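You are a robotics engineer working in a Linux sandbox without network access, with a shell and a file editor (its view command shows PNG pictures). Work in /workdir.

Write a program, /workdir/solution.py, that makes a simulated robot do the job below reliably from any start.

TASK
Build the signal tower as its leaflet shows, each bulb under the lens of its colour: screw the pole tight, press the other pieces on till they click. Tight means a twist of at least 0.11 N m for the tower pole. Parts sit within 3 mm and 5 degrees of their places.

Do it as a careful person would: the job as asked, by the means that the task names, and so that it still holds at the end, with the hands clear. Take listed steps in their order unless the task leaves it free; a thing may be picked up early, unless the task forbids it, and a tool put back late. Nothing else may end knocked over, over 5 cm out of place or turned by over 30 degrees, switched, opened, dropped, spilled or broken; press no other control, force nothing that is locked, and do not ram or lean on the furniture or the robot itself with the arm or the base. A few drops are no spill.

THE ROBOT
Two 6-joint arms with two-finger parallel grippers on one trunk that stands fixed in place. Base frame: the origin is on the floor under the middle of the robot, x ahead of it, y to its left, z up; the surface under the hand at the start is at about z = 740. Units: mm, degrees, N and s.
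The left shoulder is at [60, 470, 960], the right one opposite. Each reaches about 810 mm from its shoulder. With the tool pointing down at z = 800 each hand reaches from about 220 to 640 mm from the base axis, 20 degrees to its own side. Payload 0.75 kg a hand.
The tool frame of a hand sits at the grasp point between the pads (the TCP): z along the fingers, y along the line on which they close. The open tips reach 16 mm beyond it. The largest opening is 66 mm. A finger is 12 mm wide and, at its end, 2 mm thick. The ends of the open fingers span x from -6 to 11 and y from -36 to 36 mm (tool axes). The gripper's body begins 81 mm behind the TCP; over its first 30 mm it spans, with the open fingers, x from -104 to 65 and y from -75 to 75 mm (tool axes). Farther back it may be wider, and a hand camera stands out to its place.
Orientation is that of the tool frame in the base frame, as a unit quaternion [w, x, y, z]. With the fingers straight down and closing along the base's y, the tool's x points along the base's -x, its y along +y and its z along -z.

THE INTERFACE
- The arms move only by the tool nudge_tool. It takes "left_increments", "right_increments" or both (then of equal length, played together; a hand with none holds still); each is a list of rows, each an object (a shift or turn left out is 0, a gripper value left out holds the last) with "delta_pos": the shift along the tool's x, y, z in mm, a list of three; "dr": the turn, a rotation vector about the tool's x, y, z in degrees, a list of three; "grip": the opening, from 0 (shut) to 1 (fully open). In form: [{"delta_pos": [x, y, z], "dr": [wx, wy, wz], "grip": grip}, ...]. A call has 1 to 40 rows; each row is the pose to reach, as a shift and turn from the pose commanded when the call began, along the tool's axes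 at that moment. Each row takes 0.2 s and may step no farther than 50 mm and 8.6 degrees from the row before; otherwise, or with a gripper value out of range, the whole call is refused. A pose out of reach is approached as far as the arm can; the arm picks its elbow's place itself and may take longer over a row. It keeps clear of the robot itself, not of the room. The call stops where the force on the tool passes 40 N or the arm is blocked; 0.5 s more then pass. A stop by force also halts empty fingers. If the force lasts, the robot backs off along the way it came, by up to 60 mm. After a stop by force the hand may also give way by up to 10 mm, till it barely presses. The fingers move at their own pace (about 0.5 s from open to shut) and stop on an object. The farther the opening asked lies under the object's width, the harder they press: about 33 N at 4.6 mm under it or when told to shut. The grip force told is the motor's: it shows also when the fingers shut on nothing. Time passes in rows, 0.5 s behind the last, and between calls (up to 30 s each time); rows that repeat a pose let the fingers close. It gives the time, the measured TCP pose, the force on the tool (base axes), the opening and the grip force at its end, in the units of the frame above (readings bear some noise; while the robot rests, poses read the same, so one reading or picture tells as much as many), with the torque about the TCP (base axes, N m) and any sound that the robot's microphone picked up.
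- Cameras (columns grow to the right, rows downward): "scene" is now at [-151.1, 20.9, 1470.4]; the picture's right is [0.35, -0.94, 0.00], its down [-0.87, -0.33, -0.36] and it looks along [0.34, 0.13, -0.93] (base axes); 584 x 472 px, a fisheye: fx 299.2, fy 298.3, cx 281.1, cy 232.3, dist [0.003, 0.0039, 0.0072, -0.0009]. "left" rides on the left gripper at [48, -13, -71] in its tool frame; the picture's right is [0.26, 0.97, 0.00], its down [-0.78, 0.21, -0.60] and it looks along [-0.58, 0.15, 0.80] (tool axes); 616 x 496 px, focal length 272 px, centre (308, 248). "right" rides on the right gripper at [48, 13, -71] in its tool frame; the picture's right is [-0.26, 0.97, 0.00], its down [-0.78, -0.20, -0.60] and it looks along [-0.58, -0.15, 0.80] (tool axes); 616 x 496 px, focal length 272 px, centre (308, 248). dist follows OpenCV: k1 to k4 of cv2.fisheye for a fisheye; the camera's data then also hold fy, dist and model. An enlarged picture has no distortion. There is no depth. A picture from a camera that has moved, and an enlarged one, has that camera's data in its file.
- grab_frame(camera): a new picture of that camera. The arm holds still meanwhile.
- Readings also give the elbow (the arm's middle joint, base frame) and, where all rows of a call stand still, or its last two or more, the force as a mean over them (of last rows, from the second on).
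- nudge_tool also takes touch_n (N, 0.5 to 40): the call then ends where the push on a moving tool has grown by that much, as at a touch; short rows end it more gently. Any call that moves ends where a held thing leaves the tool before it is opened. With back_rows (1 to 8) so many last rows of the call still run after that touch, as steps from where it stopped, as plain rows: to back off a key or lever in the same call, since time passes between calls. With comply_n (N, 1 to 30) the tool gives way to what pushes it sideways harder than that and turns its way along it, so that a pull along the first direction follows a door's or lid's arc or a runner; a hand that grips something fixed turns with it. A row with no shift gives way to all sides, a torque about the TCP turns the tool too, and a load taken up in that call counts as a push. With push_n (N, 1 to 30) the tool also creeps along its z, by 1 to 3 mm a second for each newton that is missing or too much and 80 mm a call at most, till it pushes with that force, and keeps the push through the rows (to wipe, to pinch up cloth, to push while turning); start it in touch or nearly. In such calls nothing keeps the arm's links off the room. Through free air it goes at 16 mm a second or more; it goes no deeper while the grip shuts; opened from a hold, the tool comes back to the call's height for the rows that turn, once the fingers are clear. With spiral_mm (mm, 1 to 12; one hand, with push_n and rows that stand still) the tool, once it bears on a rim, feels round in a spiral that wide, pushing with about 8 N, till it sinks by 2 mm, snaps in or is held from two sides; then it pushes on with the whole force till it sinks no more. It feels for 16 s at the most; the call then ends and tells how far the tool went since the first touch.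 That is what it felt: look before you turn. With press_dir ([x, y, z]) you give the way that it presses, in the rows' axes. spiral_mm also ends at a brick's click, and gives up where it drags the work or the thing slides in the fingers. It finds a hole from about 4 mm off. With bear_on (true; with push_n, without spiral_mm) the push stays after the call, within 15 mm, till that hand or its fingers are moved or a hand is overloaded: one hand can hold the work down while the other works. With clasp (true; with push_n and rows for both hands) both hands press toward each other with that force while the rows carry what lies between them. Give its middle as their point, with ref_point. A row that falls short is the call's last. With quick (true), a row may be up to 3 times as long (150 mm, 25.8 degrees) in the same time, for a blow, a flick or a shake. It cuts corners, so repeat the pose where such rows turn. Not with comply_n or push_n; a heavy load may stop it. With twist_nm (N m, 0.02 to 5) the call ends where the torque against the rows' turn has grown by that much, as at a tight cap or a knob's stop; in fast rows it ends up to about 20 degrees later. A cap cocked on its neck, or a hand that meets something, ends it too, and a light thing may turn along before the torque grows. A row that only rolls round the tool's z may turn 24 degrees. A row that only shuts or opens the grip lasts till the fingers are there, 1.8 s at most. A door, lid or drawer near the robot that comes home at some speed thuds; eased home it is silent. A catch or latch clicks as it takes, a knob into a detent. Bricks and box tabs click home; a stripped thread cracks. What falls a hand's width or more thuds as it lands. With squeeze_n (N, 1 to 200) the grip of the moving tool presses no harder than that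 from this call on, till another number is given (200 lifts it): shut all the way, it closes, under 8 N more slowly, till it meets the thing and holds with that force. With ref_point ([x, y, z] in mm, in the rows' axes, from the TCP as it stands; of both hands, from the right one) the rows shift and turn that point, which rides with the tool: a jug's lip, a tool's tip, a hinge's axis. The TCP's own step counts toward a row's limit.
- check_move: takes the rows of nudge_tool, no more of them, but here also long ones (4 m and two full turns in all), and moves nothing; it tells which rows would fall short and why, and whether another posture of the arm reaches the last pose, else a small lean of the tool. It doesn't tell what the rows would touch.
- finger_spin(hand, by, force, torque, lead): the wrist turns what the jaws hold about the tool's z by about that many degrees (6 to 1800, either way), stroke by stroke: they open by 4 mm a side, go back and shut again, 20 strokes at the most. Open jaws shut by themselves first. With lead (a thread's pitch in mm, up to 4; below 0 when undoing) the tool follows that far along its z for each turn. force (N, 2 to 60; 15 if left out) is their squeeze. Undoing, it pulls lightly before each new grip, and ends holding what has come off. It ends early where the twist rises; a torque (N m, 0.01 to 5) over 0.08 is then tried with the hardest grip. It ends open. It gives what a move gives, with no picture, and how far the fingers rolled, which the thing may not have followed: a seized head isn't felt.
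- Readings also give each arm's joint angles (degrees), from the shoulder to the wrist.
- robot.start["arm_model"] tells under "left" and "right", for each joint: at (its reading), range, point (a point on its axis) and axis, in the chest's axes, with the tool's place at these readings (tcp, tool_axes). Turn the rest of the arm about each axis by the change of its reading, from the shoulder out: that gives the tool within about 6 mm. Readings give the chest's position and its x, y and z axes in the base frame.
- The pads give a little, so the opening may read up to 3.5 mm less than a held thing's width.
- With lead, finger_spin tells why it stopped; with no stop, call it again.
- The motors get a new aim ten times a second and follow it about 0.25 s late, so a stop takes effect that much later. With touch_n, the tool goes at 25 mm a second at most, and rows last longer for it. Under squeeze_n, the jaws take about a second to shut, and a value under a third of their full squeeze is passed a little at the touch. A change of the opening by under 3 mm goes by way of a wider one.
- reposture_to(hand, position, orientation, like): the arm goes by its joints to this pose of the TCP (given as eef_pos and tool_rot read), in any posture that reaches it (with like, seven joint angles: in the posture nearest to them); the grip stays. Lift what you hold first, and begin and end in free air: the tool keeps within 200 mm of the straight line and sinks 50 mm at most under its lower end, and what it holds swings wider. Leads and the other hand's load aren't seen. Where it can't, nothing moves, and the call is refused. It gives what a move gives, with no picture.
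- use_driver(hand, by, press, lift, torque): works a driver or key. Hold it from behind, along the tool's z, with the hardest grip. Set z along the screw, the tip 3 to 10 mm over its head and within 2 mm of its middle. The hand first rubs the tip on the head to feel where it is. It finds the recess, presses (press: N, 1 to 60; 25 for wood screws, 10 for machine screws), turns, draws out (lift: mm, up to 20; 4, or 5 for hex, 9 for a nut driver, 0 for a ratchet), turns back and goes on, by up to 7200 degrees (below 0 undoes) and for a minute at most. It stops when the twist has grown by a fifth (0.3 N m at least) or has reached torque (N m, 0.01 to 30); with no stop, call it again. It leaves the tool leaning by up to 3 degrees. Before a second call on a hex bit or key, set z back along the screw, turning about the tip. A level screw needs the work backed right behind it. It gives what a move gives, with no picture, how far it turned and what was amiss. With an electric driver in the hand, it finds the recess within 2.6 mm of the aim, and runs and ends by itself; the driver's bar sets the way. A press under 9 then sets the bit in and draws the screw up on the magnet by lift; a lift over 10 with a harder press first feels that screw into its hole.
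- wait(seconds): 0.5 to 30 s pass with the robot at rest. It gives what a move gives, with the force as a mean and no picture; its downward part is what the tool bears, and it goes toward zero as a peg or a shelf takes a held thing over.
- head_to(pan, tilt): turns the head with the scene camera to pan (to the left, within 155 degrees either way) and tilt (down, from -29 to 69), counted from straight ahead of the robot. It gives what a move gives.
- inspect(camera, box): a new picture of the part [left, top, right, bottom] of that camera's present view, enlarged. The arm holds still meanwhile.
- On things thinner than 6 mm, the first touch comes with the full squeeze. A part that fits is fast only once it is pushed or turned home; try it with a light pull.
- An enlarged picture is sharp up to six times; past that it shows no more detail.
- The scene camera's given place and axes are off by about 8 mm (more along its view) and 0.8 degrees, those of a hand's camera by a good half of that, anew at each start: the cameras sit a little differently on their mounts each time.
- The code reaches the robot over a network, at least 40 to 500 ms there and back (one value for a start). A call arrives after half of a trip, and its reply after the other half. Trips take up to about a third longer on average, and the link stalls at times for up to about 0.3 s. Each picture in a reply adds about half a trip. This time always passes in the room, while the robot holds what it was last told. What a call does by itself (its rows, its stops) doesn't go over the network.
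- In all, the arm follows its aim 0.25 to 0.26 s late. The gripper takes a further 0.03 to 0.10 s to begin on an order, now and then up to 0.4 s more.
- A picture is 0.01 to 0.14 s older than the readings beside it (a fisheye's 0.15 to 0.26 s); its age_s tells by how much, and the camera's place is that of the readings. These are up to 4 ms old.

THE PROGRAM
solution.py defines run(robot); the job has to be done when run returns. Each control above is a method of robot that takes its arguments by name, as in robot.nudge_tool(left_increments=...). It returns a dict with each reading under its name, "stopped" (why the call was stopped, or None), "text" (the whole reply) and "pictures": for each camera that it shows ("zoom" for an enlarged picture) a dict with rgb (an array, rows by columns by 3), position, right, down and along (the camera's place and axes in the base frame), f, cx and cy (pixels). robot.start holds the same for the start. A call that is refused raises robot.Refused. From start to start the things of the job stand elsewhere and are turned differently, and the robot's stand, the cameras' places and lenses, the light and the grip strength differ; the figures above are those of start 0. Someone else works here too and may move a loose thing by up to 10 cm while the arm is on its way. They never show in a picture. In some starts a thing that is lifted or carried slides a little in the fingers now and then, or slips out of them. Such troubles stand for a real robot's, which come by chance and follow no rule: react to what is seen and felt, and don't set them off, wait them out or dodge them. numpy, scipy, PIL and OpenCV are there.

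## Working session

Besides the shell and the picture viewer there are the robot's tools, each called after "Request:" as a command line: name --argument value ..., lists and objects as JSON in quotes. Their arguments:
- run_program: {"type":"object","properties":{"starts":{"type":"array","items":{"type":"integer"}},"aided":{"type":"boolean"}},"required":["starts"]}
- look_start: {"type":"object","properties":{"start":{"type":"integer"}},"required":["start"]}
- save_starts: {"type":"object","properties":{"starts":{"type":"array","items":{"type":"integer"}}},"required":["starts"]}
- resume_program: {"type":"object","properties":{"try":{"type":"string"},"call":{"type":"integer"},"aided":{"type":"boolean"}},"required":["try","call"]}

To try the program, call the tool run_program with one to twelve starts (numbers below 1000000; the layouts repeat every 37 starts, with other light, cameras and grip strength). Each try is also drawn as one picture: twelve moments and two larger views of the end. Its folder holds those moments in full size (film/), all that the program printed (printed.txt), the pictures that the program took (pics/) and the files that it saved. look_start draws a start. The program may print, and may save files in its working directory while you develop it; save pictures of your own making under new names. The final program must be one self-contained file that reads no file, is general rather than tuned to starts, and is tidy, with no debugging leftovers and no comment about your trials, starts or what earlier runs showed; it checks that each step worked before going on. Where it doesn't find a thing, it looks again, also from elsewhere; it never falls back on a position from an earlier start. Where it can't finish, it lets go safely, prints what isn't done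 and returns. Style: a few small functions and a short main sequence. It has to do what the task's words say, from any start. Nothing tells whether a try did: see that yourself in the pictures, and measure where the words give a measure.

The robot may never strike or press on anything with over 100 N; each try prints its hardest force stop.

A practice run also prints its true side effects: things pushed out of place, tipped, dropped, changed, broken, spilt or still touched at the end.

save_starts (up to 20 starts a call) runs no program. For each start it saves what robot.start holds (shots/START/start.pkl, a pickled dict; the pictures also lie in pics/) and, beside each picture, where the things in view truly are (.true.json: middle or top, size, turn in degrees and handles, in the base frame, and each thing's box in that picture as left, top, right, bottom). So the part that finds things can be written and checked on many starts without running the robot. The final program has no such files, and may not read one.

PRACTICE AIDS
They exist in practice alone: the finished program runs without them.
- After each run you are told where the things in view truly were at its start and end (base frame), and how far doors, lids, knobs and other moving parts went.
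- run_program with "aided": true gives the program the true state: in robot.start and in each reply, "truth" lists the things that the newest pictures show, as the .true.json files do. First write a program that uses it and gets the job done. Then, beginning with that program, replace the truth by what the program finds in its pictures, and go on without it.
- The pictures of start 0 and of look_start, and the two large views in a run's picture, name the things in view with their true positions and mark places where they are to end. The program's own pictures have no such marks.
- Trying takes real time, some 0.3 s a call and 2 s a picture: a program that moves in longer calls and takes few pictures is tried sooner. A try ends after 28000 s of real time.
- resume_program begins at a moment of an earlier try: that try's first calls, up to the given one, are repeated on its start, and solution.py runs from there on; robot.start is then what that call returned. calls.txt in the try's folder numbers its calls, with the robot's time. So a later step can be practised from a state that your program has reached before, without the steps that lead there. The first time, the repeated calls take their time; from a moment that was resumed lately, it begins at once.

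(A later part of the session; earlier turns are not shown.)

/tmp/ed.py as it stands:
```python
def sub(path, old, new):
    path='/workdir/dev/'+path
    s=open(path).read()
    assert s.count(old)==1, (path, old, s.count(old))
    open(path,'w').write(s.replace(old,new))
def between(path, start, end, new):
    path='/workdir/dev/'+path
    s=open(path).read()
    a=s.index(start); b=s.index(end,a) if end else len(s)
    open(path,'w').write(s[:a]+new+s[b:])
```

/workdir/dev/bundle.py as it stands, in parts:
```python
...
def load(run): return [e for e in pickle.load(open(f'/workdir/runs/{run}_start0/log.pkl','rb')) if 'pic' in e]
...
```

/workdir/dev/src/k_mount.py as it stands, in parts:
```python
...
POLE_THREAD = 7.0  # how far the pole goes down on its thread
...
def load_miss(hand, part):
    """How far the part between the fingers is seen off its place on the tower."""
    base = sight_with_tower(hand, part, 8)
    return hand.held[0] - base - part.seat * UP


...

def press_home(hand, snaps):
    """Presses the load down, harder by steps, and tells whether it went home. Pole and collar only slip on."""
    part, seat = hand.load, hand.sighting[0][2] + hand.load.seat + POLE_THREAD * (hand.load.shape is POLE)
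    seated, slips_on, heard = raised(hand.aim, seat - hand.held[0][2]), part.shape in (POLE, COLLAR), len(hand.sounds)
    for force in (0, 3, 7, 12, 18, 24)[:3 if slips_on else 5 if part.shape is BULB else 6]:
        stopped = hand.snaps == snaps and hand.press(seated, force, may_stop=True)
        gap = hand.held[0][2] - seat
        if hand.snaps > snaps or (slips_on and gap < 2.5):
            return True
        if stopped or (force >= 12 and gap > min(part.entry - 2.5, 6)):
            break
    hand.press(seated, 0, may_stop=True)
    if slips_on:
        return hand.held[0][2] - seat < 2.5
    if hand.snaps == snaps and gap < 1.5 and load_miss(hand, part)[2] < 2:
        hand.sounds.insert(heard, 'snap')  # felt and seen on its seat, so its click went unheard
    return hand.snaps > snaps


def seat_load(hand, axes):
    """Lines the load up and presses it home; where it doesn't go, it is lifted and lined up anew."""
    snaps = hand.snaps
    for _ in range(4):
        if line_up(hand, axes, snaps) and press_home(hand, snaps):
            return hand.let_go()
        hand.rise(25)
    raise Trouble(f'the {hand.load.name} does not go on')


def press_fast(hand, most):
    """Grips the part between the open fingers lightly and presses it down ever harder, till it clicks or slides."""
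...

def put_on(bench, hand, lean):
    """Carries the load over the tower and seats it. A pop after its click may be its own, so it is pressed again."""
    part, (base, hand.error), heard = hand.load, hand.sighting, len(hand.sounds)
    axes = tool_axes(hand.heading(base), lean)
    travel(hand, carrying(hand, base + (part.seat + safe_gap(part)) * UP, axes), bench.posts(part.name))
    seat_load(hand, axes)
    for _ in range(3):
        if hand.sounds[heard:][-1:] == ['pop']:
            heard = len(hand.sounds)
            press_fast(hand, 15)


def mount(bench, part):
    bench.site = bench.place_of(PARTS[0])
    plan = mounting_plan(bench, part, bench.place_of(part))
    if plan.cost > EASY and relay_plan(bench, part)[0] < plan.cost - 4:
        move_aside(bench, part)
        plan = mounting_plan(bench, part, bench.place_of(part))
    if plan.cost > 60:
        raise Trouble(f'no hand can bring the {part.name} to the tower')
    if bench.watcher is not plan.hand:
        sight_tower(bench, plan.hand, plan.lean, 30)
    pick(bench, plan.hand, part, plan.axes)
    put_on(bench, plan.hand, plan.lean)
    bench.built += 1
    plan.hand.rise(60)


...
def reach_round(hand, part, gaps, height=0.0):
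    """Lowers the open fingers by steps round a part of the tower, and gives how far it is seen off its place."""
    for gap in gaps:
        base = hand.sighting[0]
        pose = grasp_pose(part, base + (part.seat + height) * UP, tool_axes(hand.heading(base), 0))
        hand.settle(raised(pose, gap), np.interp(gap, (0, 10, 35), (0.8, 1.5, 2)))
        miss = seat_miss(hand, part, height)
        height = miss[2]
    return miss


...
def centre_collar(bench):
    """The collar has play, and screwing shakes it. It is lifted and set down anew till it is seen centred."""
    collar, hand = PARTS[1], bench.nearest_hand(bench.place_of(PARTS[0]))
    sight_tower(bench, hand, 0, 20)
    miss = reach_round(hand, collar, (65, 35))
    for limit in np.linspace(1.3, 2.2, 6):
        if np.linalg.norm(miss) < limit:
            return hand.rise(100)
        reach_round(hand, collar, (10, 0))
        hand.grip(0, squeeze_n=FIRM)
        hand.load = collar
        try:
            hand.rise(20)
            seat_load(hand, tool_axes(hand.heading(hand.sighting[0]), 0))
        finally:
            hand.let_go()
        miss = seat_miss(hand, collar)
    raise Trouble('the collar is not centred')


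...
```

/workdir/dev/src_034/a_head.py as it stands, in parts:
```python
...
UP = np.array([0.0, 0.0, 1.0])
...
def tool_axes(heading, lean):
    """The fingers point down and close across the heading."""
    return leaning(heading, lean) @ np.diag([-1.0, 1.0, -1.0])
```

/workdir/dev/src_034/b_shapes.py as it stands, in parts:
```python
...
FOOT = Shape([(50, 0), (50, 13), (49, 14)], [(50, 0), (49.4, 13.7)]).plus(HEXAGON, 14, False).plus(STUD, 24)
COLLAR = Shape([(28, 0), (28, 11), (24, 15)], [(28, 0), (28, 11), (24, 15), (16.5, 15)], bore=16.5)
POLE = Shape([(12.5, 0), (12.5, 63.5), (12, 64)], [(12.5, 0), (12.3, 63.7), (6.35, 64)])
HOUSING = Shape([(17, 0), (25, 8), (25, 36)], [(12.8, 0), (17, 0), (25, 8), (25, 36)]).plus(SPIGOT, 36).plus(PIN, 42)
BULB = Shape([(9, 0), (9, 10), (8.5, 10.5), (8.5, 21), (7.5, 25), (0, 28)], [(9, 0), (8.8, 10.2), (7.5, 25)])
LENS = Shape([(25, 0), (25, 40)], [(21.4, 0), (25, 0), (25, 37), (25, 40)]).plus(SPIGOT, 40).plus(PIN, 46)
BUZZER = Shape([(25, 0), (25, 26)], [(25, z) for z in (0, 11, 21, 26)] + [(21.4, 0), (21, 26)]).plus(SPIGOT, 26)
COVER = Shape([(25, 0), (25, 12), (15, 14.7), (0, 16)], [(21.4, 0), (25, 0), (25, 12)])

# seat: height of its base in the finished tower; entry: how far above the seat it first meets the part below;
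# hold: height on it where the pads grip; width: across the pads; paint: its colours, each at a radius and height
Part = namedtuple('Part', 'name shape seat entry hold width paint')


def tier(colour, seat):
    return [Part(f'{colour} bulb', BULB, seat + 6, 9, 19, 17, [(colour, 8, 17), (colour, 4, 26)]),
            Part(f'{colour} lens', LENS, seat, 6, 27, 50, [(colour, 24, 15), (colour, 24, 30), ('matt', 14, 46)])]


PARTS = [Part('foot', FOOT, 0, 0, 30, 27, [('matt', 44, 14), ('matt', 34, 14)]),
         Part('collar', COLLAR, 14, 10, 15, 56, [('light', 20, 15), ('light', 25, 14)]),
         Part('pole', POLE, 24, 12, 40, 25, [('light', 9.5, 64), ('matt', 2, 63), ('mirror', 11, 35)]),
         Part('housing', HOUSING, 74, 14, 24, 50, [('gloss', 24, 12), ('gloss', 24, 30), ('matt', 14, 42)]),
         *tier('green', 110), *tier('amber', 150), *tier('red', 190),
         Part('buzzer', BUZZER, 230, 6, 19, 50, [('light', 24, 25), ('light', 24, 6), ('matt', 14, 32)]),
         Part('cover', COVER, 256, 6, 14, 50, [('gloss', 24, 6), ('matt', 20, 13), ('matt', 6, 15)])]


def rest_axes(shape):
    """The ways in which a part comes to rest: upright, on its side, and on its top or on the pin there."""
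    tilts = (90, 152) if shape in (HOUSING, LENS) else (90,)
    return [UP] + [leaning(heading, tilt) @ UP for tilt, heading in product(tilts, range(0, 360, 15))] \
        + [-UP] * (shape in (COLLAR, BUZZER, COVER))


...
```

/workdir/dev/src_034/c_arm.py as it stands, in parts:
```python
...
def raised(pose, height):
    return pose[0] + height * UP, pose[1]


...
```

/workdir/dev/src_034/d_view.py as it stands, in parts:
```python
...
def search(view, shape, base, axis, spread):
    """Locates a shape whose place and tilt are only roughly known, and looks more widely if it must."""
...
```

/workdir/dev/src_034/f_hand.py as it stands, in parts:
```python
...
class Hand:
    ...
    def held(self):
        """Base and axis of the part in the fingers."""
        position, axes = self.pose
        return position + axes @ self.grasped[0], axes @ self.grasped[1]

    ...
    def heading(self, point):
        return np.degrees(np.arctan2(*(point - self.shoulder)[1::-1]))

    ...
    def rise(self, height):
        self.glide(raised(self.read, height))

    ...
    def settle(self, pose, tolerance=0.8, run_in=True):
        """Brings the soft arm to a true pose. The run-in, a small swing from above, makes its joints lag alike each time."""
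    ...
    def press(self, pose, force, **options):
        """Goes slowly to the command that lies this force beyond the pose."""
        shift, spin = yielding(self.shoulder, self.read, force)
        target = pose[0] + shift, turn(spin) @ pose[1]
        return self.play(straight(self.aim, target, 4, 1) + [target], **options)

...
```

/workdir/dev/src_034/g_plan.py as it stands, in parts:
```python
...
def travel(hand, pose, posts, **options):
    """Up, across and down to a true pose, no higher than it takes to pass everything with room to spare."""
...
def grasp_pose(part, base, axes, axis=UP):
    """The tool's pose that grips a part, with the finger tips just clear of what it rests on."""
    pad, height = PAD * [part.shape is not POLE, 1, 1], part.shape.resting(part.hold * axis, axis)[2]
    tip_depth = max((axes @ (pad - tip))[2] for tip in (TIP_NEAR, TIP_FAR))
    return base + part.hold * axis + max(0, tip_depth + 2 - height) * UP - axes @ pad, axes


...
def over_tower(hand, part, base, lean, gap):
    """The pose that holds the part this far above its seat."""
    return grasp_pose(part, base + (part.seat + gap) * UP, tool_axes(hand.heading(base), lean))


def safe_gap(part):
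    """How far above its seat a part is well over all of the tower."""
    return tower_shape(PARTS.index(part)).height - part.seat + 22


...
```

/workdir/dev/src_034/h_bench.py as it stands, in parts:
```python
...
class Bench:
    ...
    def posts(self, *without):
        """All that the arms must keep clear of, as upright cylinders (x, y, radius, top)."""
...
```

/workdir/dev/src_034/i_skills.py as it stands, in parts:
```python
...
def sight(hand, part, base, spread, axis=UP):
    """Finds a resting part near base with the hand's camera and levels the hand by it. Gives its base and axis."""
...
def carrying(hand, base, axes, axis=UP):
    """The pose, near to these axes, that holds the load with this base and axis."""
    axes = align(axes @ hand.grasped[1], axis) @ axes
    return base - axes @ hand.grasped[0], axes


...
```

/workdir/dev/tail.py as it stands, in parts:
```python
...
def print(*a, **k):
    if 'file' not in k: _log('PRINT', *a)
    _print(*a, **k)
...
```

```bash
cd /workdir; awk '/MOUNT  amber lens/{f=1} f{print} /RECOVER/{if(f) exit}' runs/034_start72/log.txt | grep -v DRIFT | cut -c1-200 | tail -62
```

```text
#368 t712 c131    level_by r E [-1.8 -1.6  0. ]
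#369 t715 c131    settle r n1 miss [ 0.1 -0.4  0.4] lag [-3.4 -1.8 -8. ]
#370 t715 c132    fit lens sc 0.71 moved [ 0.  -0.1  0.1] tilt 0.1 base [ 373.4 -158.2  741.3] amber lens(372 -154 740 t0)
#370 t715 c132    level_by r E [-1.7 -1.5  0. ]
#372 t718 c132    settle r n2 miss [ 0.4 -1.3 -0.1] lag [ 1.8  0.5 -4.4]
#373 t718 c133    fit lens sc 0.72 moved [ 0.1 -0.2  0.1] tilt 0.1 base [ 373.4 -158.3  741.3] amber lens(372 -154 740 t0)
#373 t718 c133    level_by r E [-1.6 -1.5  0. ]
#374 t722 c133    settle r n1 miss [ 0.6 -0.7  0.2] lag [ 1.2  0.  -4.1]
#375 t722 c133    fit lens sc 0.70 moved [ 0.3 -0.2  0.2] tilt 0.2 base [ 373.7 -158.5  741.6] amber lens(372 -154 740 t0)
#375 t722 c133    level_by r E [-1.5 -1.4  0. ]
#376 t724 c133    settle r n1 miss [ 0.7  0.6 -0.1] lag [ 0.9  0.8 -3.9]
#377 t725 c133    grip r 0 w 49.0 gf 23.9 read [ 374.8 -157.8  773.4]
#378 t727 c133    glide r miss [ 0.7 -1.  -3.4] turn [-0.2  0.1 -0.6]
#379 t727 c134    fit lens sc 0.68 moved [ 0.  -1.2 -0.1] tilt 0.2 base [ 374.5 -157.9  780.2] amber lens(373 -154 779 t0)
#379 t727 c134 PUT_ON  right 16
#381 t731 c135    fit lens sc 0.68 moved [ 1.1 -0.2 -1.1] tilt 0.1 base [326.  -27.1 955.4] amber lens(327 -25 953 t1)
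#381 t731 c136    fit tower sc 0.62 moved [-1.6  0.4  1.4] tilt 0.2 base [321.6 -24.7 742.7] foot(323 -22 740 t0)
#381 t731 c136    level_by r E [-1.6 -2.3  0. ]
#383 t737 c136    settle r n2 miss [-0.6 -0.2  0.5] lag [-1.7  0.9 -8.1]
#384 t737 c137    fit lens sc 0.68 moved [ 1.  -0.2 -0.3] tilt 0.0 base [323.9 -24.2 909.8] amber lens(324 -22 908 t0)
#384 t737 c137    fit tower sc 0.64 moved [ 0.7 -0.1 -0.9] tilt 0.1 base [323.3 -24.3 741.7] foot(323 -22 740 t0)
#384 t737 c137    level_by r E [-1.6 -2.2  0. ]
#387 t745 c137    settle r n3 miss [-0.8  0.5 -0.3] lag [-2.5  0.9 -9.1]
#388 t745 c138    fit lens sc 0.70 moved [ 1.2 -0.6 -0.3] tilt 0.1 base [325.  -25.3 900.7] amber lens(325 -23 899 t1)
#388 t745 c139    fit tower sc 0.65 moved [ 0.3 -0.4  0.2] tilt 0.0 base [323.3 -24.7 741.9] foot(323 -22 740 t0)
#388 t745 c139    level_by r E [-1.6 -2.2  0. ]
#391 t754 c139    settle r n3 miss [ 0.3 -0.9 -0.5] lag [-0.9  0.8 -8.6]
#392 t754 c139    fit lens sc 0.69 moved [ 1.3 -0.1 -0.6] tilt 0.1 base [324.5 -23.8 900.8] amber lens(324 -21 899 t0)
#392 t754 c140    fit tower sc 0.65 moved [ 0.1  0.2 -0.3] tilt 0.0 base [323.4 -24.3 741.6] foot(323 -22 740 t0)
#392 t754 c140    level_by r E [-1.6 -2.2  0. ]
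#393 t757 c140    settle r n1 miss [ 0.5  0.2 -0.8] lag [-1.5  1.3 -8.7]
#394 t757 c140    fit lens sc 0.70 moved [ 0.9 -0.3 -0.9] tilt 0.1 base [323.7 -24.9 900.5] amber lens(324 -22 899 t0)
#394 t757 c140    fit tower sc 0.65 moved [-0.3 -0.1  0.1] tilt 0.0 base [323.  -24.5 741.7] foot(323 -22 740 t0)
#394 t757 c140    level_by r E [-1.6 -2.2  0. ]
#394 t757 c140 DEAF amber lens
#395 t760 c140    press r 0N read [323.3 -23.4 924.5] held [322.6 -24.2 893.2] F [1.7 2.8 4.4] T [-0.35, 0.14, 0.03]
#396 t761 c140    !!   ['heard: snap']
#396 t761 c140    press r 3N read [323.2 -23.3 922.9] held [322.6 -24.1 891.6] F [2.8 2.7 9.3] T [-0.16, 0.07, 0.03]
#397 t762 c140    press r 7N read [322.9 -23.3 922.7] held [322.4 -24.2 891.4] F [ 4.7  5.  14.8] T [-0.12, 0.05, 0.05]
#398 t764 c140    press r 12N read [322.1 -24.3 922. ] held [321.4 -25.3 890.7] F [ 3.5  7.1 16.1] T [0.08, -0.2, -0.02]
#399 t765 c140    press r 18N read [320.5 -27.3 913.9] held [319.4 -29.  882.6] F [-0.5 -0.1 14. ] T [0.28, -0.27, -0.02]
#400 t766 c140    press r 24N read [319.  -30.2 908.2] held [317.7 -32.4 877. ] F [ 3.4  4.6 19.7] T [0.12, -0.27, 0.07]
#401 t770 c140    press r 0N read [320.3 -27.8 910.1] held [319.2 -29.7 878.8] F [-2.4 -5.5 -2.8] T [-0.45, 0.31, 0.02]
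#402 t770 c141    fit lens sc 0.31 moved [4.4 3.1 7.7] tilt 1.1 base [323.  -26.7 886.6] amber lens(322 -26 891 t3)
#402 t770 c142    fit lens sc 0.20 moved [-4.6 -2.   4.7] tilt 3.1 base [313.7 -30.4 872.6] amber lens(322 -26 891 t3)
#402 t770 c142    fit lens sc 0.23 moved [ 2.7  1.6 -6.4] tilt 1.0 base [322.3 -27.7 850.4] amber lens(322 -26 891 t3)
#402 t770 c143    fit lens sc 0.27 moved [3.3 2.8 6.4] tilt 2.5 base [322.8 -25.7 852.2] amber lens(322 -26 891 t3)
#402 t770 c143 PRINT Trouble: the amber lens is not in the fingers as it should be.
#402 t770 c143 EMPTY_HANDS 
#404 t775 c143    glide l miss [ 1.7 -2.4 -0.6] turn [0.8 0.1 0.2]
#405 t777 c143    glide r miss [1.6 1.1 1. ] turn [ 0.2  0.  -0.2]
#405 t777 c143 PUT_BACK  right
#405 t777 c143 SET_DOWN  right [ 369.  -158.1  740. ] R [ 0. -0.  1.]
#407 t781 c144    fit lens sc 0.33 moved [4.6 2.1 8.2] tilt 1.3 base [ 375.  -154.2  812.5] amber lens(372 -153 815 t5)
#407 t781 c145    fit lens sc 0.15 moved [-2.3 -5.8 -4.7] tilt 0.9 base [ 368.7 -162.6  788.6] amber lens(372 -153 815 t5)
#407 t781 c145    fit lens sc 0.23 moved [ 3.6  2.5 -5. ] tilt 1.0 base [ 375.  -153.8  777.3] amber lens(372 -153 815 t5)
#407 t781 c145    fit lens sc 0.25 moved [4.8 3.8 6.6] tilt 2.5 base [ 376.4 -151.7  777.9] amber lens(372 -153 815 t5)
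#408 t784 c145    press r 0N read [ 374.2 -154.2  834.8] held [ 373.8 -154.   803.5] F [-0.3  0.7 11.5] T [-0.33, 0.32, 0.06]
#410 t787 c145    grip r 1 w 66.0 gf 0.1 read [ 374.1 -154.4  834.3]
#411 t789 c145    glide r miss [-1.1  0.  -3. ] turn [-0.7 -0.  -0.2]
#413 t791 c145    glide r miss [-0.4  1.9 -4.3] turn [-0.8  0.2 -0.2]
#413 t791 c145 RECOVER  False
```

```bash
cd /workdir; cat > /tmp/st.py <<'EOF'
import glob,re,collections
import numpy as np
SEAT={'housing':74,'green bulb':116,'green lens':110,'amber bulb':156,'amber lens':150,'red bulb':196,'red lens':190,'buzzer':230,'cover':256}
rows=collections.defaultdict(list)
for d in sorted(glob.glob('/workdir/runs/03[0-4]_start*')+glob.glob('/workdir/runs/029_start*')):
    cur=None; seq=[]; base=None; heard=''
    for l in open(d+'/log.txt'):
        m=re.search(r' MOUNT +(.*)',l)
        if m: cur=m.group(1).strip(); seq=[]
        m=re.search(r'fit tower .* base \[([^\]]*)\]',l)
        if m: base=float(m.group(1).split()[2]); 
        if 'fit ' in l and not seq: heard=''
        m=re.search(r"heard: ([^']*)",l)
        if m: heard=m.group(1)
        m=re.search(r'press \w (\d+)N read \[[^\]]*\] held \[([^\]]*)\]',l)
        if m and cur in SEAT and seq is not None:
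            seq.append((int(m.group(1)),round(float(m.group(2).split()[2])-base-SEAT[cur],1),heard)); heard=''
        if 'PRESS_HOME' in l and cur in SEAT and seq is not None:
            rows[cur.split()[-1]].append((d[-11:],seq)); seq=None if 'True' in l else []
for k,v in rows.items():
    f=collections.Counter(); before=[]; after=[]
    for d,seq in v:
        i=[j for j,s in enumerate(seq) if 'snap' in s[2]]
        if i:
            f[seq[i[0]][0]]+=1; after.append(seq[i[0]][1])
            if i[0]>0: before.append(seq[i[0]-1][1])
            if seq[i[0]][0]>=12: print('   ',k,d,seq)
        else: f['none' if seq else 'early']+=1
    print(k,dict(f),'gap before',np.percentile(before,[0,5,50,95,100]) if before else '','after',np.percentile(after,[0,5,50,95,100]))
EOF
python /tmp/st.py | cut -c1-220
```

```text
    housing 029_start10 [(0, 11.2, ''), (3, 10.2, ''), (7, 2.8, ''), (12, -0.9, 'snap')]
    housing 029_start12 [(0, 10.4, ''), (3, 3.6, ''), (7, 2.7, ''), (12, -0.8, 'snap')]
    housing 029_start13 [(0, 11.0, ''), (3, 9.1, ''), (7, 3.9, ''), (12, 3.1, ''), (18, -0.8, 'snap')]
    housing 029_start15 [(0, 5.3, ''), (3, 2.8, ''), (7, 2.5, ''), (12, -0.4, 'snap')]
    housing 029_start19 [(0, 3.6, ''), (3, 2.6, ''), (7, 1.6, ''), (12, -0.3, 'snap')]
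    housing 029_start20 [(0, 10.0, ''), (3, 4.8, ''), (7, 3.7, ''), (12, 2.2, ''), (18, -0.5, 'snap')]
    housing 030_start26 [(0, 10.8, ''), (3, 4.2, ''), (7, 0.9, ''), (12, -0.5, 'snap')]
    housing 030_start30 [(0, 6.5, ''), (3, 5.5, ''), (7, 4.7, ''), (12, 3.5, ''), (18, -0.2, 'snap')]
    housing 030_start32 [(0, 10.7, ''), (3, 10.1, ''), (7, 2.4, ''), (12, 0.7, ''), (18, -1.3, 'snap')]
    housing /031_start0 [(0, 10.2, ''), (3, 4.3, ''), (7, 3.6, ''), (12, -0.6, 'snap')]
    housing /031_start1 [(0, 5.7, ''), (3, 2.5, ''), (7, 0.7, ''), (12, -0.1, 'snap')]
    housing 031_start22 [(0, 4.2, ''), (3, 3.6, ''), (7, 2.4, ''), (12, -0.8, 'snap')]
    housing 031_start34 [(0, 10.4, ''), (3, 3.8, ''), (7, 2.5, ''), (12, 1.3, ''), (18, -1.0, 'snap')]
    housing 031_start36 [(0, 2.7, ''), (3, 0.9, ''), (7, 0.6, ''), (12, -0.3, 'snap')]
    housing 031_start49 [(0, 2.4, ''), (3, 1.7, ''), (7, 0.6, ''), (12, -0.4, 'snap')]
    housing 032_start39 [(0, 10.2, ''), (3, 9.7, ''), (7, 3.5, ''), (12, -1.5, 'snap')]
    housing 032_start40 [(0, 4.0, ''), (3, 3.4, ''), (7, 2.7, ''), (12, 1.6, ''), (18, -0.3, 'snap')]
    housing 032_start42 [(0, 10.4, ''), (3, 5.2, ''), (7, 2.8, ''), (12, 2.1, ''), (18, -1.5, 'snap')]
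    housing 032_start43 [(0, 10.7, ''), (3, 9.6, ''), (7, 2.8, ''), (12, -0.9, 'snap')]
    housing 033_start43 [(0, 4.3, ''), (3, 2.9, ''), (7, 0.9, ''), (12, -1.0, 'snap')]
    housing 033_start64 [(0, 9.7, ''), (3, 2.1, ''), (7, 1.2, ''), (12, -1.1, 'snap')]
    housing 033_start65 [(0, 11.7, ''), (3, 11.3, ''), (7, 10.1, ''), (12, 0.2, ''), (18, -0.9, 'snap')]
    housing 033_start67 [(0, 5.8, ''), (3, 4.6, ''), (7, 3.6, ''), (12, 2.5, ''), (18, -1.0, 'snap')]
    housing 034_start72 [(0, 7.5, ''), (3, 6.9, ''), (7, 6.5, ''), (12, 5.7, ''), (18, 4.2, ''), (24, -2.0, 'snap')]
    housing 034_start76 [(0, 11.2, ''), (3, 3.2, ''), (7, 2.6, ''), (12, -1.2, 'snap')]
    housing 034_start77 [(0, 3.3, ''), (3, 2.4, ''), (7, 1.7, ''), (12, -1.0, 'snap')]
housing {12: 16, 3: 27, 'none': 2, 18: 9, 7: 13, 24: 1} gap before [0.2   0.425 1.35  3.75  4.2  ] after [-2.    -1.275 -0.4    0.3    1.8  ]
    bulb 030_start24 [(0, 1.7, ''), (3, 1.3, ''), (7, 1.2, ''), (12, 0.4, 'snap')]
    bulb /031_start0 [(0, 7.9, ''), (3, 1.9, ''), (7, 1.8, ''), (12, 0.9, ''), (18, 0.2, 'snap')]
    bulb 031_start25 [(0, 6.2, ''), (3, 0.8, ''), (7, 0.9, ''), (12, 0.3, 'snap')]
    bulb /031_start6 [(0, 7.9, ''), (3, 1.4, ''), (7, 1.1, ''), (12, -0.9, 'snap, pop')]
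    bulb 032_start55 [(0, 7.2, ''), (3, 1.3, ''), (7, 1.1, ''), (12, 0.3, 'snap')]
    bulb 034_start76 [(0, 2.0, ''), (3, 1.6, ''), (7, 1.5, ''), (12, 1.2, 'snap')]
bulb {0: 70, 3: 105, 7: 12, 12: 5, 18: 1, 'none': 2} gap before [-116.3      0.815    1.9      7.54     8.5  ] after [-1.7  -0.44  0.7   1.6   2.  ]
lens {3: 161, 7: 14, 0: 18} gap before [-0.3   0.3   1.2   3.93  6.4 ] after [-1.6  -1.04 -0.3   0.8   2.9 ]
buzzer {7: 3, 3: 28, 0: 33} gap before [0.4  0.8  1.5  2.55 3.2 ] after [-1.5 -0.3  0.4  1.1  1.4]
cover {3: 25, 0: 38, 7: 1} gap before [0.6   0.725 1.5   2.975 3.4  ] after [-1.1   -0.585  0.3    1.285  1.6  ]
```

```bash
cd /workdir; awk '/MOUNT  green bulb/{f=1} f{print} /MOUNT  green lens/{if(f) exit}' runs/034_start74/log.txt | grep -v DRIFT | cut -c1-200 | tail -42; echo; awk '/MOUNT  cover/{f=1} f{print} /MAKE_FAST/{if(f) exit}' runs/034_start76/log.txt | grep -v DRIFT | cut -c1-200 | tail -26
```

```text
#202 t445 c66    level_by r E [-1.7 -3.5  0.1]
#203 t449 c66    settle r n1 miss [ 0.1 -1.5  0.3] lag [ -0.8  -0.7 -10.7]
#204 t449 c67    fit bulb sc 0.52 moved [-0.1 -1.2  0.2] tilt 0.3 base [389.8 -17.4 879.1] green bulb(387 -9 876 t1)
#204 t449 c67    fit tower sc 0.59 moved [ 0.6 -0.   0.2] tilt 0.1 base [390.6 -17.5 742.4] foot(388 -9 740 t0)
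#204 t449 c67    level_by r E [-1.7 -3.6  0.1]
#207 t458 c67    settle r n3 miss [-0.4  0.1 -0.5] lag [ -2.4   0.2 -11.3]
#208 t458 c68    fit bulb sc 0.55 moved [-0.4 -0.7 -0.1] tilt 0.8 base [390.5 -18.6 870.8] green bulb(388 -10 868 t2)
#208 t458 c68    fit tower sc 0.61 moved [-0.1  0.   0.2] tilt 0.1 base [390.5 -17.8 742.6] foot(388 -9 740 t0)
#208 t458 c68    level_by r E [-1.7 -3.6  0.1]
#209 t462 c68    settle r n1 miss [-0.2 -0.6  0.4] lag [ -2.    0.1 -10.7]
#210 t462 c69    fit bulb sc 0.54 moved [ 0.   0.3 -1.8] tilt 1.1 base [390.6 -17.  868.4] green bulb(387 -9 867 t2)
#210 t462 c69    fit tower sc 0.60 moved [ 0.  -0.  -0.2] tilt 0.1 base [390.5 -17.7 742.4] foot(388 -9 740 t0)
#210 t462 c69    level_by r E [-1.6 -3.6  0.1]
#212 t468 c69    settle r n2 miss [-0.4 -0.6 -0.3] lag [ -1.7  -0.2 -11.2]
#213 t468 c69    fit bulb sc 0.54 moved [-0.  -0.9 -0.1] tilt 0.3 base [391.1 -18.  870.6] green bulb(387 -10 869 t4)
#213 t468 c70    fit tower sc 0.62 moved [ 0.8 -0.2 -0.1] tilt 0.1 base [391.5 -17.8 742.4] foot(388 -9 740 t0)
#213 t468 c70    level_by r E [-1.6 -3.5  0.1]
#214 t472 c70    press r 0N read [390.1 -18.5 887.4] held [391.9 -16.4 861. ] F [2.4 2.4 5.5] T [-0.28, 0.14, 0.03]
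#215 t473 c70    press r 3N read [390.2 -19.1 884.3] held [392.  -17.1 857.9] F [ 0.1 -0.1  4.1] T [0.07, -0.08, -0.02]
#216 t475 c70    !!   ['heard: snap, pop']
#216 t475 c70    press r 7N read [389.8 -20.  883.1] held [391.5 -18.1 856.7] F [ 2.7  3.2 11.7] T [-0.09, -0.12, 0.05]
#216 t475 c70 PRESS_HOME right 0 -> True green bulb(387 -10 869 t4) foot(388 -9 740 t0)
#218 t478 c70    grip r 1 w 65.4 gf 0.0 read [387.4 -21.9 880.3]
#218 t478 c70 PRESS_FAST right 15
#219 t483 c70    grip r 0 w 16.7 gf 9.1 read [386.3 -22.3 879.1]
#220 t484 c70    press r 3N read [386.4 -22.5 879.1] held [387.7 -20.8 852.7] F [3.2 3.5 2.2] T [0.24, -0.16, -0.05]
#221 t486 c70    press r 6N read [386.5 -23.1 878.3] held [387.8 -21.4 851.9] F [6.3 7.5 7.5] T [0.1, -0.08, -0.05]
#222 t488 c70    press r 9N read [385.4 -25.8 876.4] held [386.5 -24.4 849.9] F [ 0.6 -2.5  6.2] T [0.3, -0.34, -0.06]
#223 t489 c70    press r 12N read [385.2 -26.  876.2] held [386.3 -24.6 849.7] F [ 7.  9. 13.] T [-0.29, -0.07, 0.07]
#224 t491 c70    !!   ['heard: snap, pop']
#224 t491 c70    press r 15N read [385.4 -25.9 876.2] held [386.6 -24.5 849.8] F [ 6.2  7.9 11.9] T [-0.05, -0.12, 0.03]
#226 t494 c70    grip r 1 w 65.7 gf 0.2 read [382.1 -27.2 875.8]
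#226 t494 c70 PRESS_FAST right 15
#227 t500 c70    grip r 0 w 12.7 gf 3.9 read [383.3 -29.1 876.2]
#228 t502 c70    press r 3N read [382.2 -28.7 876.7] held [383.1 -27.5 850.2] F [3.8 6.3 6. ] T [-0.05, 0.08, 0.04]
#229 t503 c70    press r 6N read [382.  -28.9 876.6] held [382.9 -27.7 850.1] F [2.5 5.4 4.7] T [0.12, -0.2, -0.01]
#230 t505 c70    press r 9N read [380.7 -30.9 876. ] held [381.4 -30.  849.5] F [-0.5  1.2  4.8] T [0.33, -0.26, -0.02]
#231 t506 c70    press r 12N read [380.8 -31.  875.8] held [381.6 -30.1 849.3] F [ 2.5  4.2 11.7] T [0.05, -0.08, 0.01]
#232 t508 c70    press r 15N read [380.7 -31.  875.8] held [381.5 -30.1 849.3] F [ 7.1 10.6 15.9] T [-0.2, 0.1, 0.09]
#234 t511 c70    grip r 1 w 66.0 gf 0.0 read [378.2 -35.1 873.6]
#235 t513 c70    glide r miss [ 0.2  1.1 -1.4] turn [ 0.1 -0.1 -0.1]
#235 t513 c70 MOUNT  green lens

#434 t769 c146    fit cover sc 0.66 moved [-0.7  0.4 -0.1] tilt 0.1 base [ 405.3   43.4 1033.4] cover(410 38 1031 t1)
#434 t769 c148    fit tower sc 0.66 moved [-0.2  0.2  1. ] tilt 0.3 base [409.3  42.5 741.5] foot(412 37 740 t0)
#434 t769 c148    level_by r E [0.1 3.2 0. ]
#435 t774 c148    settle r n1 miss [-2.9  2.8  3.1] lag [-0.   2.3 -6. ]
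#436 t774 c149    fit cover sc 0.59 moved [-1.2 -0.5  1.2] tilt 1.2 base [ 409.3   39.9 1013.6] cover(414 35 1010 t1)
#436 t774 c150    fit tower sc 0.73 moved [-0.1 -0.3  0.3] tilt 0.1 base [407.2  42.8 741.7] foot(412 37 740 t0)
#436 t774 c150    level_by r E [0.1 3.1 0. ]
#438 t781 c150    settle r n2 miss [-0.1  0.1  0.3] lag [ -0.1   1.  -10.5]
#439 t781 c151    fit cover sc 0.59 moved [-0.6  0.7 -0.5] tilt 1.0 base [ 406.9   43.5 1006. ] cover(411 38 1003 t2)
#439 t781 c151    fit tower sc 0.76 moved [ 0.1  0.1 -0.1] tilt 0.0 base [407.4  43.2 741.6] foot(412 37 740 t0)
#439 t781 c151    level_by r E [0.1 3.1 0. ]
#439 t781 c151 DEAF cover
#440 t784 c151    !!   ['heard: snap']
#440 t784 c152    press r 0N read [ 408.4   43.6 1018.1] held [408.5  43.8 998.1] F [1.9 0.3 4. ] T [-0.06, -0.06, -0.01]
#441 t785 c152    press r 3N read [ 408.2   43.3 1017.8] held [408.3  43.5 997.8] F [1.1 1.3 8. ] T [0.2, -0.14, -0.01]
#442 t787 c152    press r 7N read [ 407.3   42.5 1017.5] held [407.3  42.6 997.5] F [-0.6 -1.3 11.9] T [0.24, -0.33, -0.01]
#443 t788 c152    press r 12N read [ 406.3   40.9 1017.1] held [406.1  40.8 997.1] F [-0.3 -1.6 16.8] T [0.19, -0.25, 0.01]
#444 t790 c152    press r 18N read [ 405.7   39.7 1016.8] held [405.4  39.4 996.8] F [ 4.   3.5 25.5] T [0.39, -0.05, 0.05]
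#445 t792 c152    !!   ['heard: pop, pop, pop']
#445 t792 c152    press r 24N read [ 404.6   37.7 1015. ] held [404.1  37.2 995. ] F [ 4.9  5.3 35.4] T [0.16, -0.09, 0.06]
#446 t796 c152    !!   ['heard: snap, snap']
#446 t796 c152    press r 0N read [ 407.8   42.8 1016.6] held [407.7  42.9 996.6] F [-2.6 -4.2  2. ] T [-0.07, -0.02, 0.02]
#446 t796 c152 PRESS_HOME right 3 -> True cover(411 38 1003 t2) foot(412 37 740 t0)
#448 t798 c152    grip r 1 w 65.6 gf 0.0 read [ 406.9   43.3 1015.1]
#449 t800 c152    glide r miss [0.8 1.9 0.6] turn [0.3 0.  0.2]
#449 t800 c152 MAKE_FAST 
```

```bash
cd /workdir; ls runs/034_start74/film | head -30; ls runs/034_start74/pics | tail -5; cat shots/0/pics/*scene.true.json | head -c 600; echo; grep -n "collar" runs/034_start74/log.txt | tail -4 | cut -c1-200
```

```text
00_0s.png
01_52s.png
02_95s.png
03_156s.png
04_218s.png
05_318s.png
06_449s.png
07_623s.png
08_820s.png
09_1012s.png
10_1191s.png
11_1356s.png
664_zoom.png
666_zoom.json
666_zoom.png
668_zoom.json
668_zoom.png
{"time_s": 0.0, "things": [{"name": "foot collar", "centre": [464.0, -174.0, 747.0], "size": [56.0, 56.0, 15.0], "yaw": -175.0, "tilt": 0, "foot_top_z": [740.0, 755.0], "box": [399, 152, 417, 170]}, {"name": "tower pole", "centre": [478.0, -255.0, 772.0], "size": [25.0, 25.0, 64.0], "yaw": 47.0, "tilt": 0, "foot_top_z": [740.0, 804.0], "box": [425, 152, 443, 172]}, {"name": "terminal housing", "centre": [476.0, 74.0, 765.0], "size": [50.0, 50.0, 51.0], "yaw": -47.0, "tilt": 0, "foot_top_z": [740.0, 791.0], "box": [325, 119, 343, 138]}, {"name": "green bulb", "centre": [308.0, -198.0, 754.0], "
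211:#147 t326 c48 SEAT_MISS right collar 0.000 -> [ 0.8  0.5 -0.1] collar(389 -9 754 t0) foot(389 -9 740 t0)
214:#149 t330 c49    fit collar sc 0.53 moved [ 1.2  0.5 -0. ] tilt 0.2 base [389.6 -16.1 758.6] collar(389 -9 754 t0)
217:#149 t330 c50 LOAD_MISS right collar -> [0.9 0.5 0.2] collar(389 -9 754 t0) foot(389 -9 740 t0)
218:#149 t330 c50 SEAT_MISS right collar -0.114 -> [0.9 0.5 0.2] collar(389 -9 754 t0) foot(389 -9 740 t0)
```

```bash
cd /workdir; awk '/CENTRE_COLLAR/{f=1} f{print} /PRINT/{if(f) exit}' runs/034_start71/log.txt | grep -v "DRIFT\|level_by\|LOAD_MISS\|fit tower" | cut -c1-170 | sed -n '18,100p'
```

```text
#215 t499 c84 SEAT_MISS right collar 0.298 -> [2.4 0.1 0.4] collar(383 4 754 t0) foot(381 4 740 t0)
#216 t502 c84    grip r 0 w 53.4 gf 23.6 read [373.3  17.7 772.9]
#217 t504 c84    glide r miss [0.7 1.7 2.8] turn [ 0.3 -0.1  0.2]
#218 t504 c85    fit collar sc 0.54 moved [-3.9  1.3  0.9] tilt 0.8 base [372.4  15.3 772.6] collar(379 5 771 t1)
#218 t504 c86    fit foot sc 0.61 moved [ 0.1 -0.4  0.5] tilt 0.1 base [374.6  14.6 740.5] foot(381 4 740 t0)
#221 t512 c86    settle r n3 miss [-0.3 -0.5  0.9] lag [-2.4 -0.6 -6.1]
#222 t512 c86    fit collar sc 0.55 moved [-0.1 -0.9 -0. ] tilt 0.1 base [374.7  14.1 775.6] collar(381 4 775 t1)
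#222 t512 c86    fit foot sc 0.48 moved [ 2.3  3.6 -0.7] tilt 0.5 base [376.7  18.1 739.8] foot(383 7 740 t0)
#223 t516 c86    settle r n1 miss [ 0.3 -0.6 -0.8] lag [-2.1 -0.3 -7. ]
#224 t516 c87    fit collar sc 0.57 moved [-0.4 -0.8  0. ] tilt 0.0 base [376.5  18.  767.7] collar(383 7 767 t0)
#224 t516 c88    fit foot sc 0.50 moved [0.2 0.9 0.1] tilt 0.4 base [377.4  19.2 740. ] foot(384 9 740 t0)
#225 t520 c88    settle r n1 miss [-0.1  1.9  3.4] lag [-2.1  2.  -3.3]
#226 t520 c88    fit collar sc 0.58 moved [-0.6 -0.9 -0. ] tilt 0.1 base [376.7  16.3 763.5] collar(383 6 763 t0)
#226 t520 c88    fit foot sc 0.46 moved [-0.3 -0.   0.1] tilt 0.1 base [376.9  19.2 740. ] foot(384 9 740 t0)
#228 t526 c89    settle r n2 miss [ 1.5 -0.7  3.7] lag [-2.2  0.6 -3.3]
#229 t526 c89    fit collar sc 0.58 moved [-0.5 -0.6  0.2] tilt 0.1 base [374.9  19.3 763.5] collar(381 8 762 t1)
#229 t526 c89    fit foot sc 0.47 moved [-0.1  0.6  0.4] tilt 0.0 base [376.7  19.7 740.4] foot(384 9 740 t0)
#232 t535 c89    settle r n3 miss [0.7 1.  1.7] lag [-1.4  2.  -1.1]
#233 t535 c90    fit collar sc 0.57 moved [-0.6 -0.8 -0.3] tilt 0.0 base [375.4  18.  765.3] collar(382 7 765 t0)
#233 t535 c90    fit foot sc 0.46 moved [ 0.  -0.5 -0.5] tilt 0.0 base [376.8  19.2 739.9] foot(384 9 740 t0)
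#236 t544 c90    settle r n3 miss [ 0.2 -1.  -0.2] lag [-2.1 -0.7 -5. ]
#237 t546 c90    press r 0N read [375.3  19.4 774. ] held [375.8  20.  756. ] F [ 0.4 -0.1  3.5] T [-0.25, 0.11, 0.01]
#237 t546 c90 PRESS_HOME right 0 -> True collar(382 7 765 t0) foot(384 9 740 t0)
#239 t548 c90    grip r 1 w 66.2 gf 0.1 read [375.4  18.8 773. ]
#241 t549 c91    fit collar sc 0.56 moved [-1.3 -0.2  0.8] tilt 0.3 base [375.5  19.  754.6] collar(382 8 754 t0)
#241 t549 c92    fit foot sc 0.47 moved [-0.   0.4  0.3] tilt 0.1 base [376.7  19.6 740.2] foot(384 9 740 t0)
#241 t549 c92 SEAT_MISS right collar -> [-1.3 -0.6  0.5] collar(382 8 754 t0) foot(384 9 740 t0)
#243 t556 c92    settle r n2 miss [0.6 0.5 1. ] lag [-1.1  0.6 -4.1]
#244 t556 c92    fit collar sc 0.55 moved [-1.1 -1.3  0.4] tilt 0.3 base [375.6  18.3 754.6] collar(382 8 754 t0)
#244 t556 c93    fit foot sc 0.54 moved [ 0.2 -0.7  0. ] tilt 0.1 base [376.9  18.9 740.2] foot(384 9 740 t0)
#244 t556 c93 SEAT_MISS right collar 0.000 -> [-1.3 -0.6  0.3] collar(382 8 754 t0) foot(384 9 740 t0)
#246 t562 c93    settle r n2 miss [-0.7 -0.3 -0.6] lag [-2.2  1.  -5. ]
#247 t562 c93    fit collar sc 0.56 moved [-1.4 -0.4 -0.1] tilt 0.2 base [375.5  18.6 754.4] collar(382 8 754 t0)
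#247 t562 c94    fit foot sc 0.54 moved [-0.1  0.3 -0.2] tilt 0.0 base [376.8  19.2 740. ] foot(384 9 740 t0)
#247 t562 c94 SEAT_MISS right collar 0.348 -> [-1.3 -0.6  0.4] collar(382 8 754 t0) foot(384 9 740 t0)
#248 t565 c94    grip r 0 w 53.2 gf 23.7 read [378.8  21.5 773.7]
#249 t567 c94    glide r miss [0.9 2.4 2. ] turn [ 0.4 -0.  -0.1]
#250 t567 c94    fit collar sc 0.56 moved [ 0.8 -1.6  0.8] tilt 0.5 base [376.1  15.7 772.9] collar(382 5 772 t0)
#250 t567 c95    fit foot sc 0.57 moved [ 0.3 -0.3  0.6] tilt 0.1 base [377.1  18.8 740.5] foot(384 9 740 t0)
#253 t576 c95    settle r n3 miss [-1.4 -0.4 -2. ] lag [-2.3  0.8 -4.2]
#254 t576 c96    fit collar sc 0.55 moved [-1.  -1.3 -1.4] tilt 0.3 base [377.6  18.  777.1] collar(384 7 776 t0)
#254 t576 c96    fit foot sc 0.61 moved [ 0.5  1.4 -0.2] tilt 0.0 base [377.6  20.3 740.4] foot(385 10 740 t0)
#257 t584 c96    settle r n3 miss [-0.3 -0.7 -0.7] lag [-2.7 -0.1 -7. ]
#258 t584 c96    fit collar sc 0.55 moved [-0.6 -0.8 -0.1] tilt 0.1 base [377.3  20.1 768. ] collar(384 9 767 t1)
#258 t584 c96    fit foot sc 0.54 moved [0.1 0.3 0. ] tilt 0.1 base [377.6  20.5 740.4] foot(385 10 740 t0)
#259 t587 c96    press r 0N read [377.9  22.1 774.2] held [376.6  19.7 754.9] F [ 0.3 -1.2  4.4] T [-0.32, 0.31, -0.01]
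#259 t587 c96 PRESS_HOME right 0 -> True collar(384 9 767 t1) foot(385 10 740 t0)
#261 t590 c96    grip r 1 w 65.9 gf 0.0 read [378.1  22.4 773. ]
#263 t591 c97    fit collar sc 0.56 moved [-1.5 -1.5  0.1] tilt 0.2 base [376.1  19.1 754.5] collar(383 8 754 t0)
#263 t591 c98    fit foot sc 0.54 moved [-0.1  0.1 -0.3] tilt 0.2 base [377.6  20.7 740. ] foot(385 10 740 t0)
#263 t591 c98 SEAT_MISS right collar -> [-1.5 -1.6  0.5] collar(383 8 754 t0) foot(385 10 740 t0)
#265 t598 c98    settle r n2 miss [-0.2  0.5  1.2] lag [-1.7  1.2 -4.6]
#266 t598 c98    fit collar sc 0.56 moved [-1.4 -1.7  0.4] tilt 0.4 base [376.2  18.8 754.5] collar(383 8 754 t0)
#266 t598 c99    fit foot sc 0.54 moved [ 0.1 -0.2  0.1] tilt 0.1 base [377.7  20.4 740.1] foot(385 10 740 t0)
#266 t598 c99 SEAT_MISS right collar 0.000 -> [-1.5 -1.6  0.4] collar(383 8 754 t0) foot(385 10 740 t0)
#269 t606 c99    settle r n3 miss [0.4 1.4 2.8] lag [-2.2  2.1 -3.3]
#270 t606 c99    fit collar sc 0.56 moved [-1.6 -1.3 -0. ] tilt 0.2 base [376.1  19.1 754.4] collar(383 8 754 t0)
#270 t606 c100    fit foot sc 0.53 moved [-0.2  0.2 -0.1] tilt 0.1 base [377.6  20.6 740. ] foot(385 10 740 t0)
#270 t606 c100 SEAT_MISS right collar 0.387 -> [-1.5 -1.5  0.5] collar(383 8 754 t0) foot(385 10 740 t0)
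#271 t610 c100    grip r 0 w 53.4 gf 24.5 read [377.2  21.3 770.5]
#272 t611 c100    glide r miss [0.4 1.9 3.5] turn [ 0.5 -0.2  0.1]
#273 t611 c100    fit collar sc 0.56 moved [ 0.7 -1.   1. ] tilt 0.4 base [375.6  17.3 771.9] collar(382 7 771 t1)
#273 t611 c100    fit foot sc 0.54 moved [ 0.3 -0.3  0.2] tilt 0.1 base [377.9  20.3 740.1] foot(385 10 740 t0)
#275 t617 c101    settle r n2 miss [-0.4 -0.1 -2.8] lag [-1.9  0.3 -6.6]
#276 t617 c101    fit collar sc 0.54 moved [-0.1 -0.9 -0.3] tilt 0.0 base [378.3  19.8 778.6] collar(384 9 777 t1)
#276 t617 c102    fit foot sc 0.44 moved [ 2.4  2.8 -0.2] tilt 0.5 base [380.1  23.1 739.9] foot(386 12 740 t0)
#277 t621 c102    settle r n1 miss [ 0.4  0.1 -0.3] lag [-1.5  1.1 -6.8]
#278 t621 c102    fit collar sc 0.57 moved [-0.5 -0.7 -0.2] tilt 0.1 base [379.6  22.3 767. ] collar(386 12 766 t1)
#278 t621 c103    fit foot sc 0.53 moved [0.  0.5 0.1] tilt 0.3 base [380.8  23.6 740. ] foot(387 13 740 t0)
#279 t624 c103    settle r n1 miss [-0.1 -0.5  4.2] lag [-1.4  0.8 -2.4]
#280 t624 c103    fit collar sc 0.57 moved [-0.7 -0.7 -0.1] tilt 0.1 base [379.8  23.4 762.7] collar(386 13 762 t0)
#280 t624 c103    fit foot sc 0.53 moved [-0.3  0.2  0.1] tilt 0.1 base [380.2  23.8 740.1] foot(387 13 740 t0)
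#283 t633 c103    settle r n3 miss [-1.1  1.3  2. ] lag [-2.5  1.6 -3.3]
#284 t633 c104    fit collar sc 0.58 moved [-0.8 -0.6  0.1] tilt 0.2 base [380.4  21.8 765.2] collar(387 11 764 t0)
#284 t633 c104    fit foot sc 0.53 moved [ 0.  -0.1  0.1] tilt 0.0 base [380.2  23.7 740.2] foot(387 13 740 t0)
#285 t637 c104    settle r n1 miss [-0.1  0.4  3.3] lag [-1.7  2.2 -0.5]
#286 t637 c105    fit collar sc 0.58 moved [-0.8 -1.4  0. ] tilt 0.1 base [379.6  21.8 763.9] collar(386 11 763 t0)
#286 t637 c105    fit foot sc 0.52 moved [ 0.1  0.1 -0. ] tilt 0.0 base [380.4  23.8 740.2] foot(387 13 740 t0)
#288 t644 c105    settle r n2 miss [0.4 0.3 1.5] lag [-1.8 -0.1 -4.7]
#289 t645 c105    press r 0N read [380.5  24.8 772.2] held [379.8  23.4 756.1] F [2.4 5.2 2.9] T [-0.3, 0.12, 0.03]
#289 t645 c105 PRESS_HOME right 0 -> True collar(386 11 763 t0) foot(387 13 740 t0)
#291 t648 c105    grip r 1 w 66.2 gf 0.1 read [380.2  24.5 770.9]
#293 t649 c106    fit collar sc 0.57 moved [-1.4 -1.5  0.4] tilt 0.2 base [378.9  22.3 754.6] collar(385 11 754 t0)
```

```bash
cd /workdir; python - <<'EOF'
import sys; sys.path.insert(0,'/tmp')
from ed import *
between('src/b_shapes.py', '# seat: height of its base', 'def rest_axes(', '''# seat: height of its base in the finished tower; entry: how far above the seat it first meets the part below;
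# hold: height on it where the pads grip; width: across the pads; push: the most that it is pressed on with;
# paint: its colours, each at a radius and height
Part = namedtuple('Part', 'name shape seat entry hold width push paint')


def tier(colour, seat):
    return [Part(f'{colour} bulb', BULB, seat + 6, 9, 19, 17, 18, [(colour, 8, 17), (colour, 4, 26)]),
            Part(f'{colour} lens', LENS, seat, 6, 27, 50, 12, [(colour, 24, 15), (colour, 24, 30), ('matt', 14, 46)])]


PARTS = [Part('foot', FOOT, 0, 0, 30, 27, 0, [('matt', 44, 14), ('matt', 34, 14)]),
         Part('collar', COLLAR, 14, 10, 15, 56, 7, [('light', 20, 15), ('light', 25, 14)]),
         Part('pole', POLE, 24, 12, 40, 25, 7, [('light', 9.5, 64), ('matt', 2, 63), ('mirror', 11, 35)]),
         Part('housing', HOUSING, 74, 14, 24, 50, 24, [('gloss', 24, 12), ('gloss', 24, 30), ('matt', 14, 42)]),
         *tier('green', 110), *tier('amber', 150), *tier('red', 190),
         Part('buzzer', BUZZER, 230, 6, 19, 50, 12, [('light', 24, 25), ('light', 24, 6), ('matt', 14, 32)]),
         Part('cover', COVER, 256, 6, 14, 50, 12, [('gloss', 24, 6), ('matt', 20, 13), ('matt', 6, 15)])]


''')
between('src/k_mount.py', 'def press_home(hand, snaps):', 'def seat_load(', '''def stands_proud(hand):
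    """Whether the load is seen above its seat."""
    with suppress(Trouble):
        return load_miss(hand, hand.load)[2] > 2
    return False


def press_home(hand, snaps):
    """Presses the load down, harder by steps, and tells whether it went home. Pole and collar only slip on."""
    part, seat = hand.load, hand.sighting[0][2] + hand.load.seat + POLE_THREAD * (hand.load.shape is POLE)
    seated, slips_on, heard = raised(hand.aim, seat - hand.held[0][2]), part.shape in (POLE, COLLAR), len(hand.sounds)
    for force in (0, 3, 7, 12, 18, 24):
        stopped = hand.snaps == snaps and hand.press(seated, force, may_stop=True)
        gap = hand.held[0][2] - seat
        if hand.snaps > snaps or (slips_on and gap < 2.5):
            return True
        if stopped or force >= part.push or (force >= 12 and gap > 6):
            break
    hand.press(seated, 0, may_stop=True)
    if slips_on:
        return hand.held[0][2] - seat < 2.5
    if hand.snaps == snaps and gap < 1.5 and not stands_proud(hand):
        hand.sounds.insert(heard, 'snap')  # it is on its seat, so its click went unheard
    return hand.snaps > snaps


''')
between('src/k_mount.py', 'def put_on(bench, hand, lean):', 'def mount(', '''def press_again(bench, hand, lean):
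    """Centres the open fingers anew round the topmost part, and presses it."""
    base = hand.sighting[0]
    for _ in range(2):
        base = sight(hand, bench.tower, base, 8)[0]
        hand.settle(over_tower(hand, PARTS[bench.built - 1], base, lean, 2))
    press_fast(hand, 12)


def put_on(bench, hand, lean):
    """Carries the load over the tower and seats it. A pop after its click may be its own, so it is pressed again."""
    part, (base, hand.error), heard = hand.load, hand.sighting, len(hand.sounds)
    axes = tool_axes(hand.heading(base), lean)
    travel(hand, carrying(hand, base + (part.seat + safe_gap(part)) * UP, axes), bench.posts(part.name))
    seat_load(hand, axes)
    bench.built += 1
    with suppress(Trouble):
        for _ in range(4):
            if hand.sounds[heard:][-1:] == ['pop']:
                heard = len(hand.sounds)
                press_again(bench, hand, lean)
    hand.rise(60)


''')
sub('src/k_mount.py', '''    put_on(bench, plan.hand, plan.lean)
    bench.built += 1
    plan.hand.rise(60)
''', '''    put_on(bench, plan.hand, plan.lean)
''')
sub('src/k_mount.py', '''        base = hand.sighting[0]
        pose = grasp_pose(part, base + (part.seat + height) * UP, tool_axes(hand.heading(base), 0))
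        hand.settle(raised(pose, gap), np.interp(gap, (0, 10, 35), (0.8, 1.5, 2)))
''', '''        hand.settle(over_tower(hand, part, hand.sighting[0], 0, height + gap), np.interp(gap, (0, 10, 35), (0.8, 1.5, 2)))
''')
sub('src/k_mount.py', 'np.linspace(1.3, 2.2, 6)', 'np.linspace(1.3, 2.5, 7)')
EOF
sed -n '/^def load_miss/,/^def mount/p' dev/src/k_mount.py | head -5; grep -n "def grasp_pose" -A6 dev/src/g_plan.py
```

```text
def load_miss(hand, part):
    """How far the part between the fingers is seen off its place on the tower."""
    base = sight_with_tower(hand, part, 8)
    return hand.held[0] - base - part.seat * UP

55:def grasp_pose(part, base, axes, axis=UP):
56-    """The tool's pose that grips a part, with the finger tips just clear of what it rests on."""
57-    pad, height = PAD * [part.shape is not POLE, 1, 1], part.shape.resting(part.hold * axis, axis)[2]
58-    tip_depth = max((axes @ (pad - tip))[2] for tip in (TIP_NEAR, TIP_FAR))
59-    return base + part.hold * axis + max(0, tip_depth + 2 - height) * UP - axes @ pad, axes
60-
61-
```

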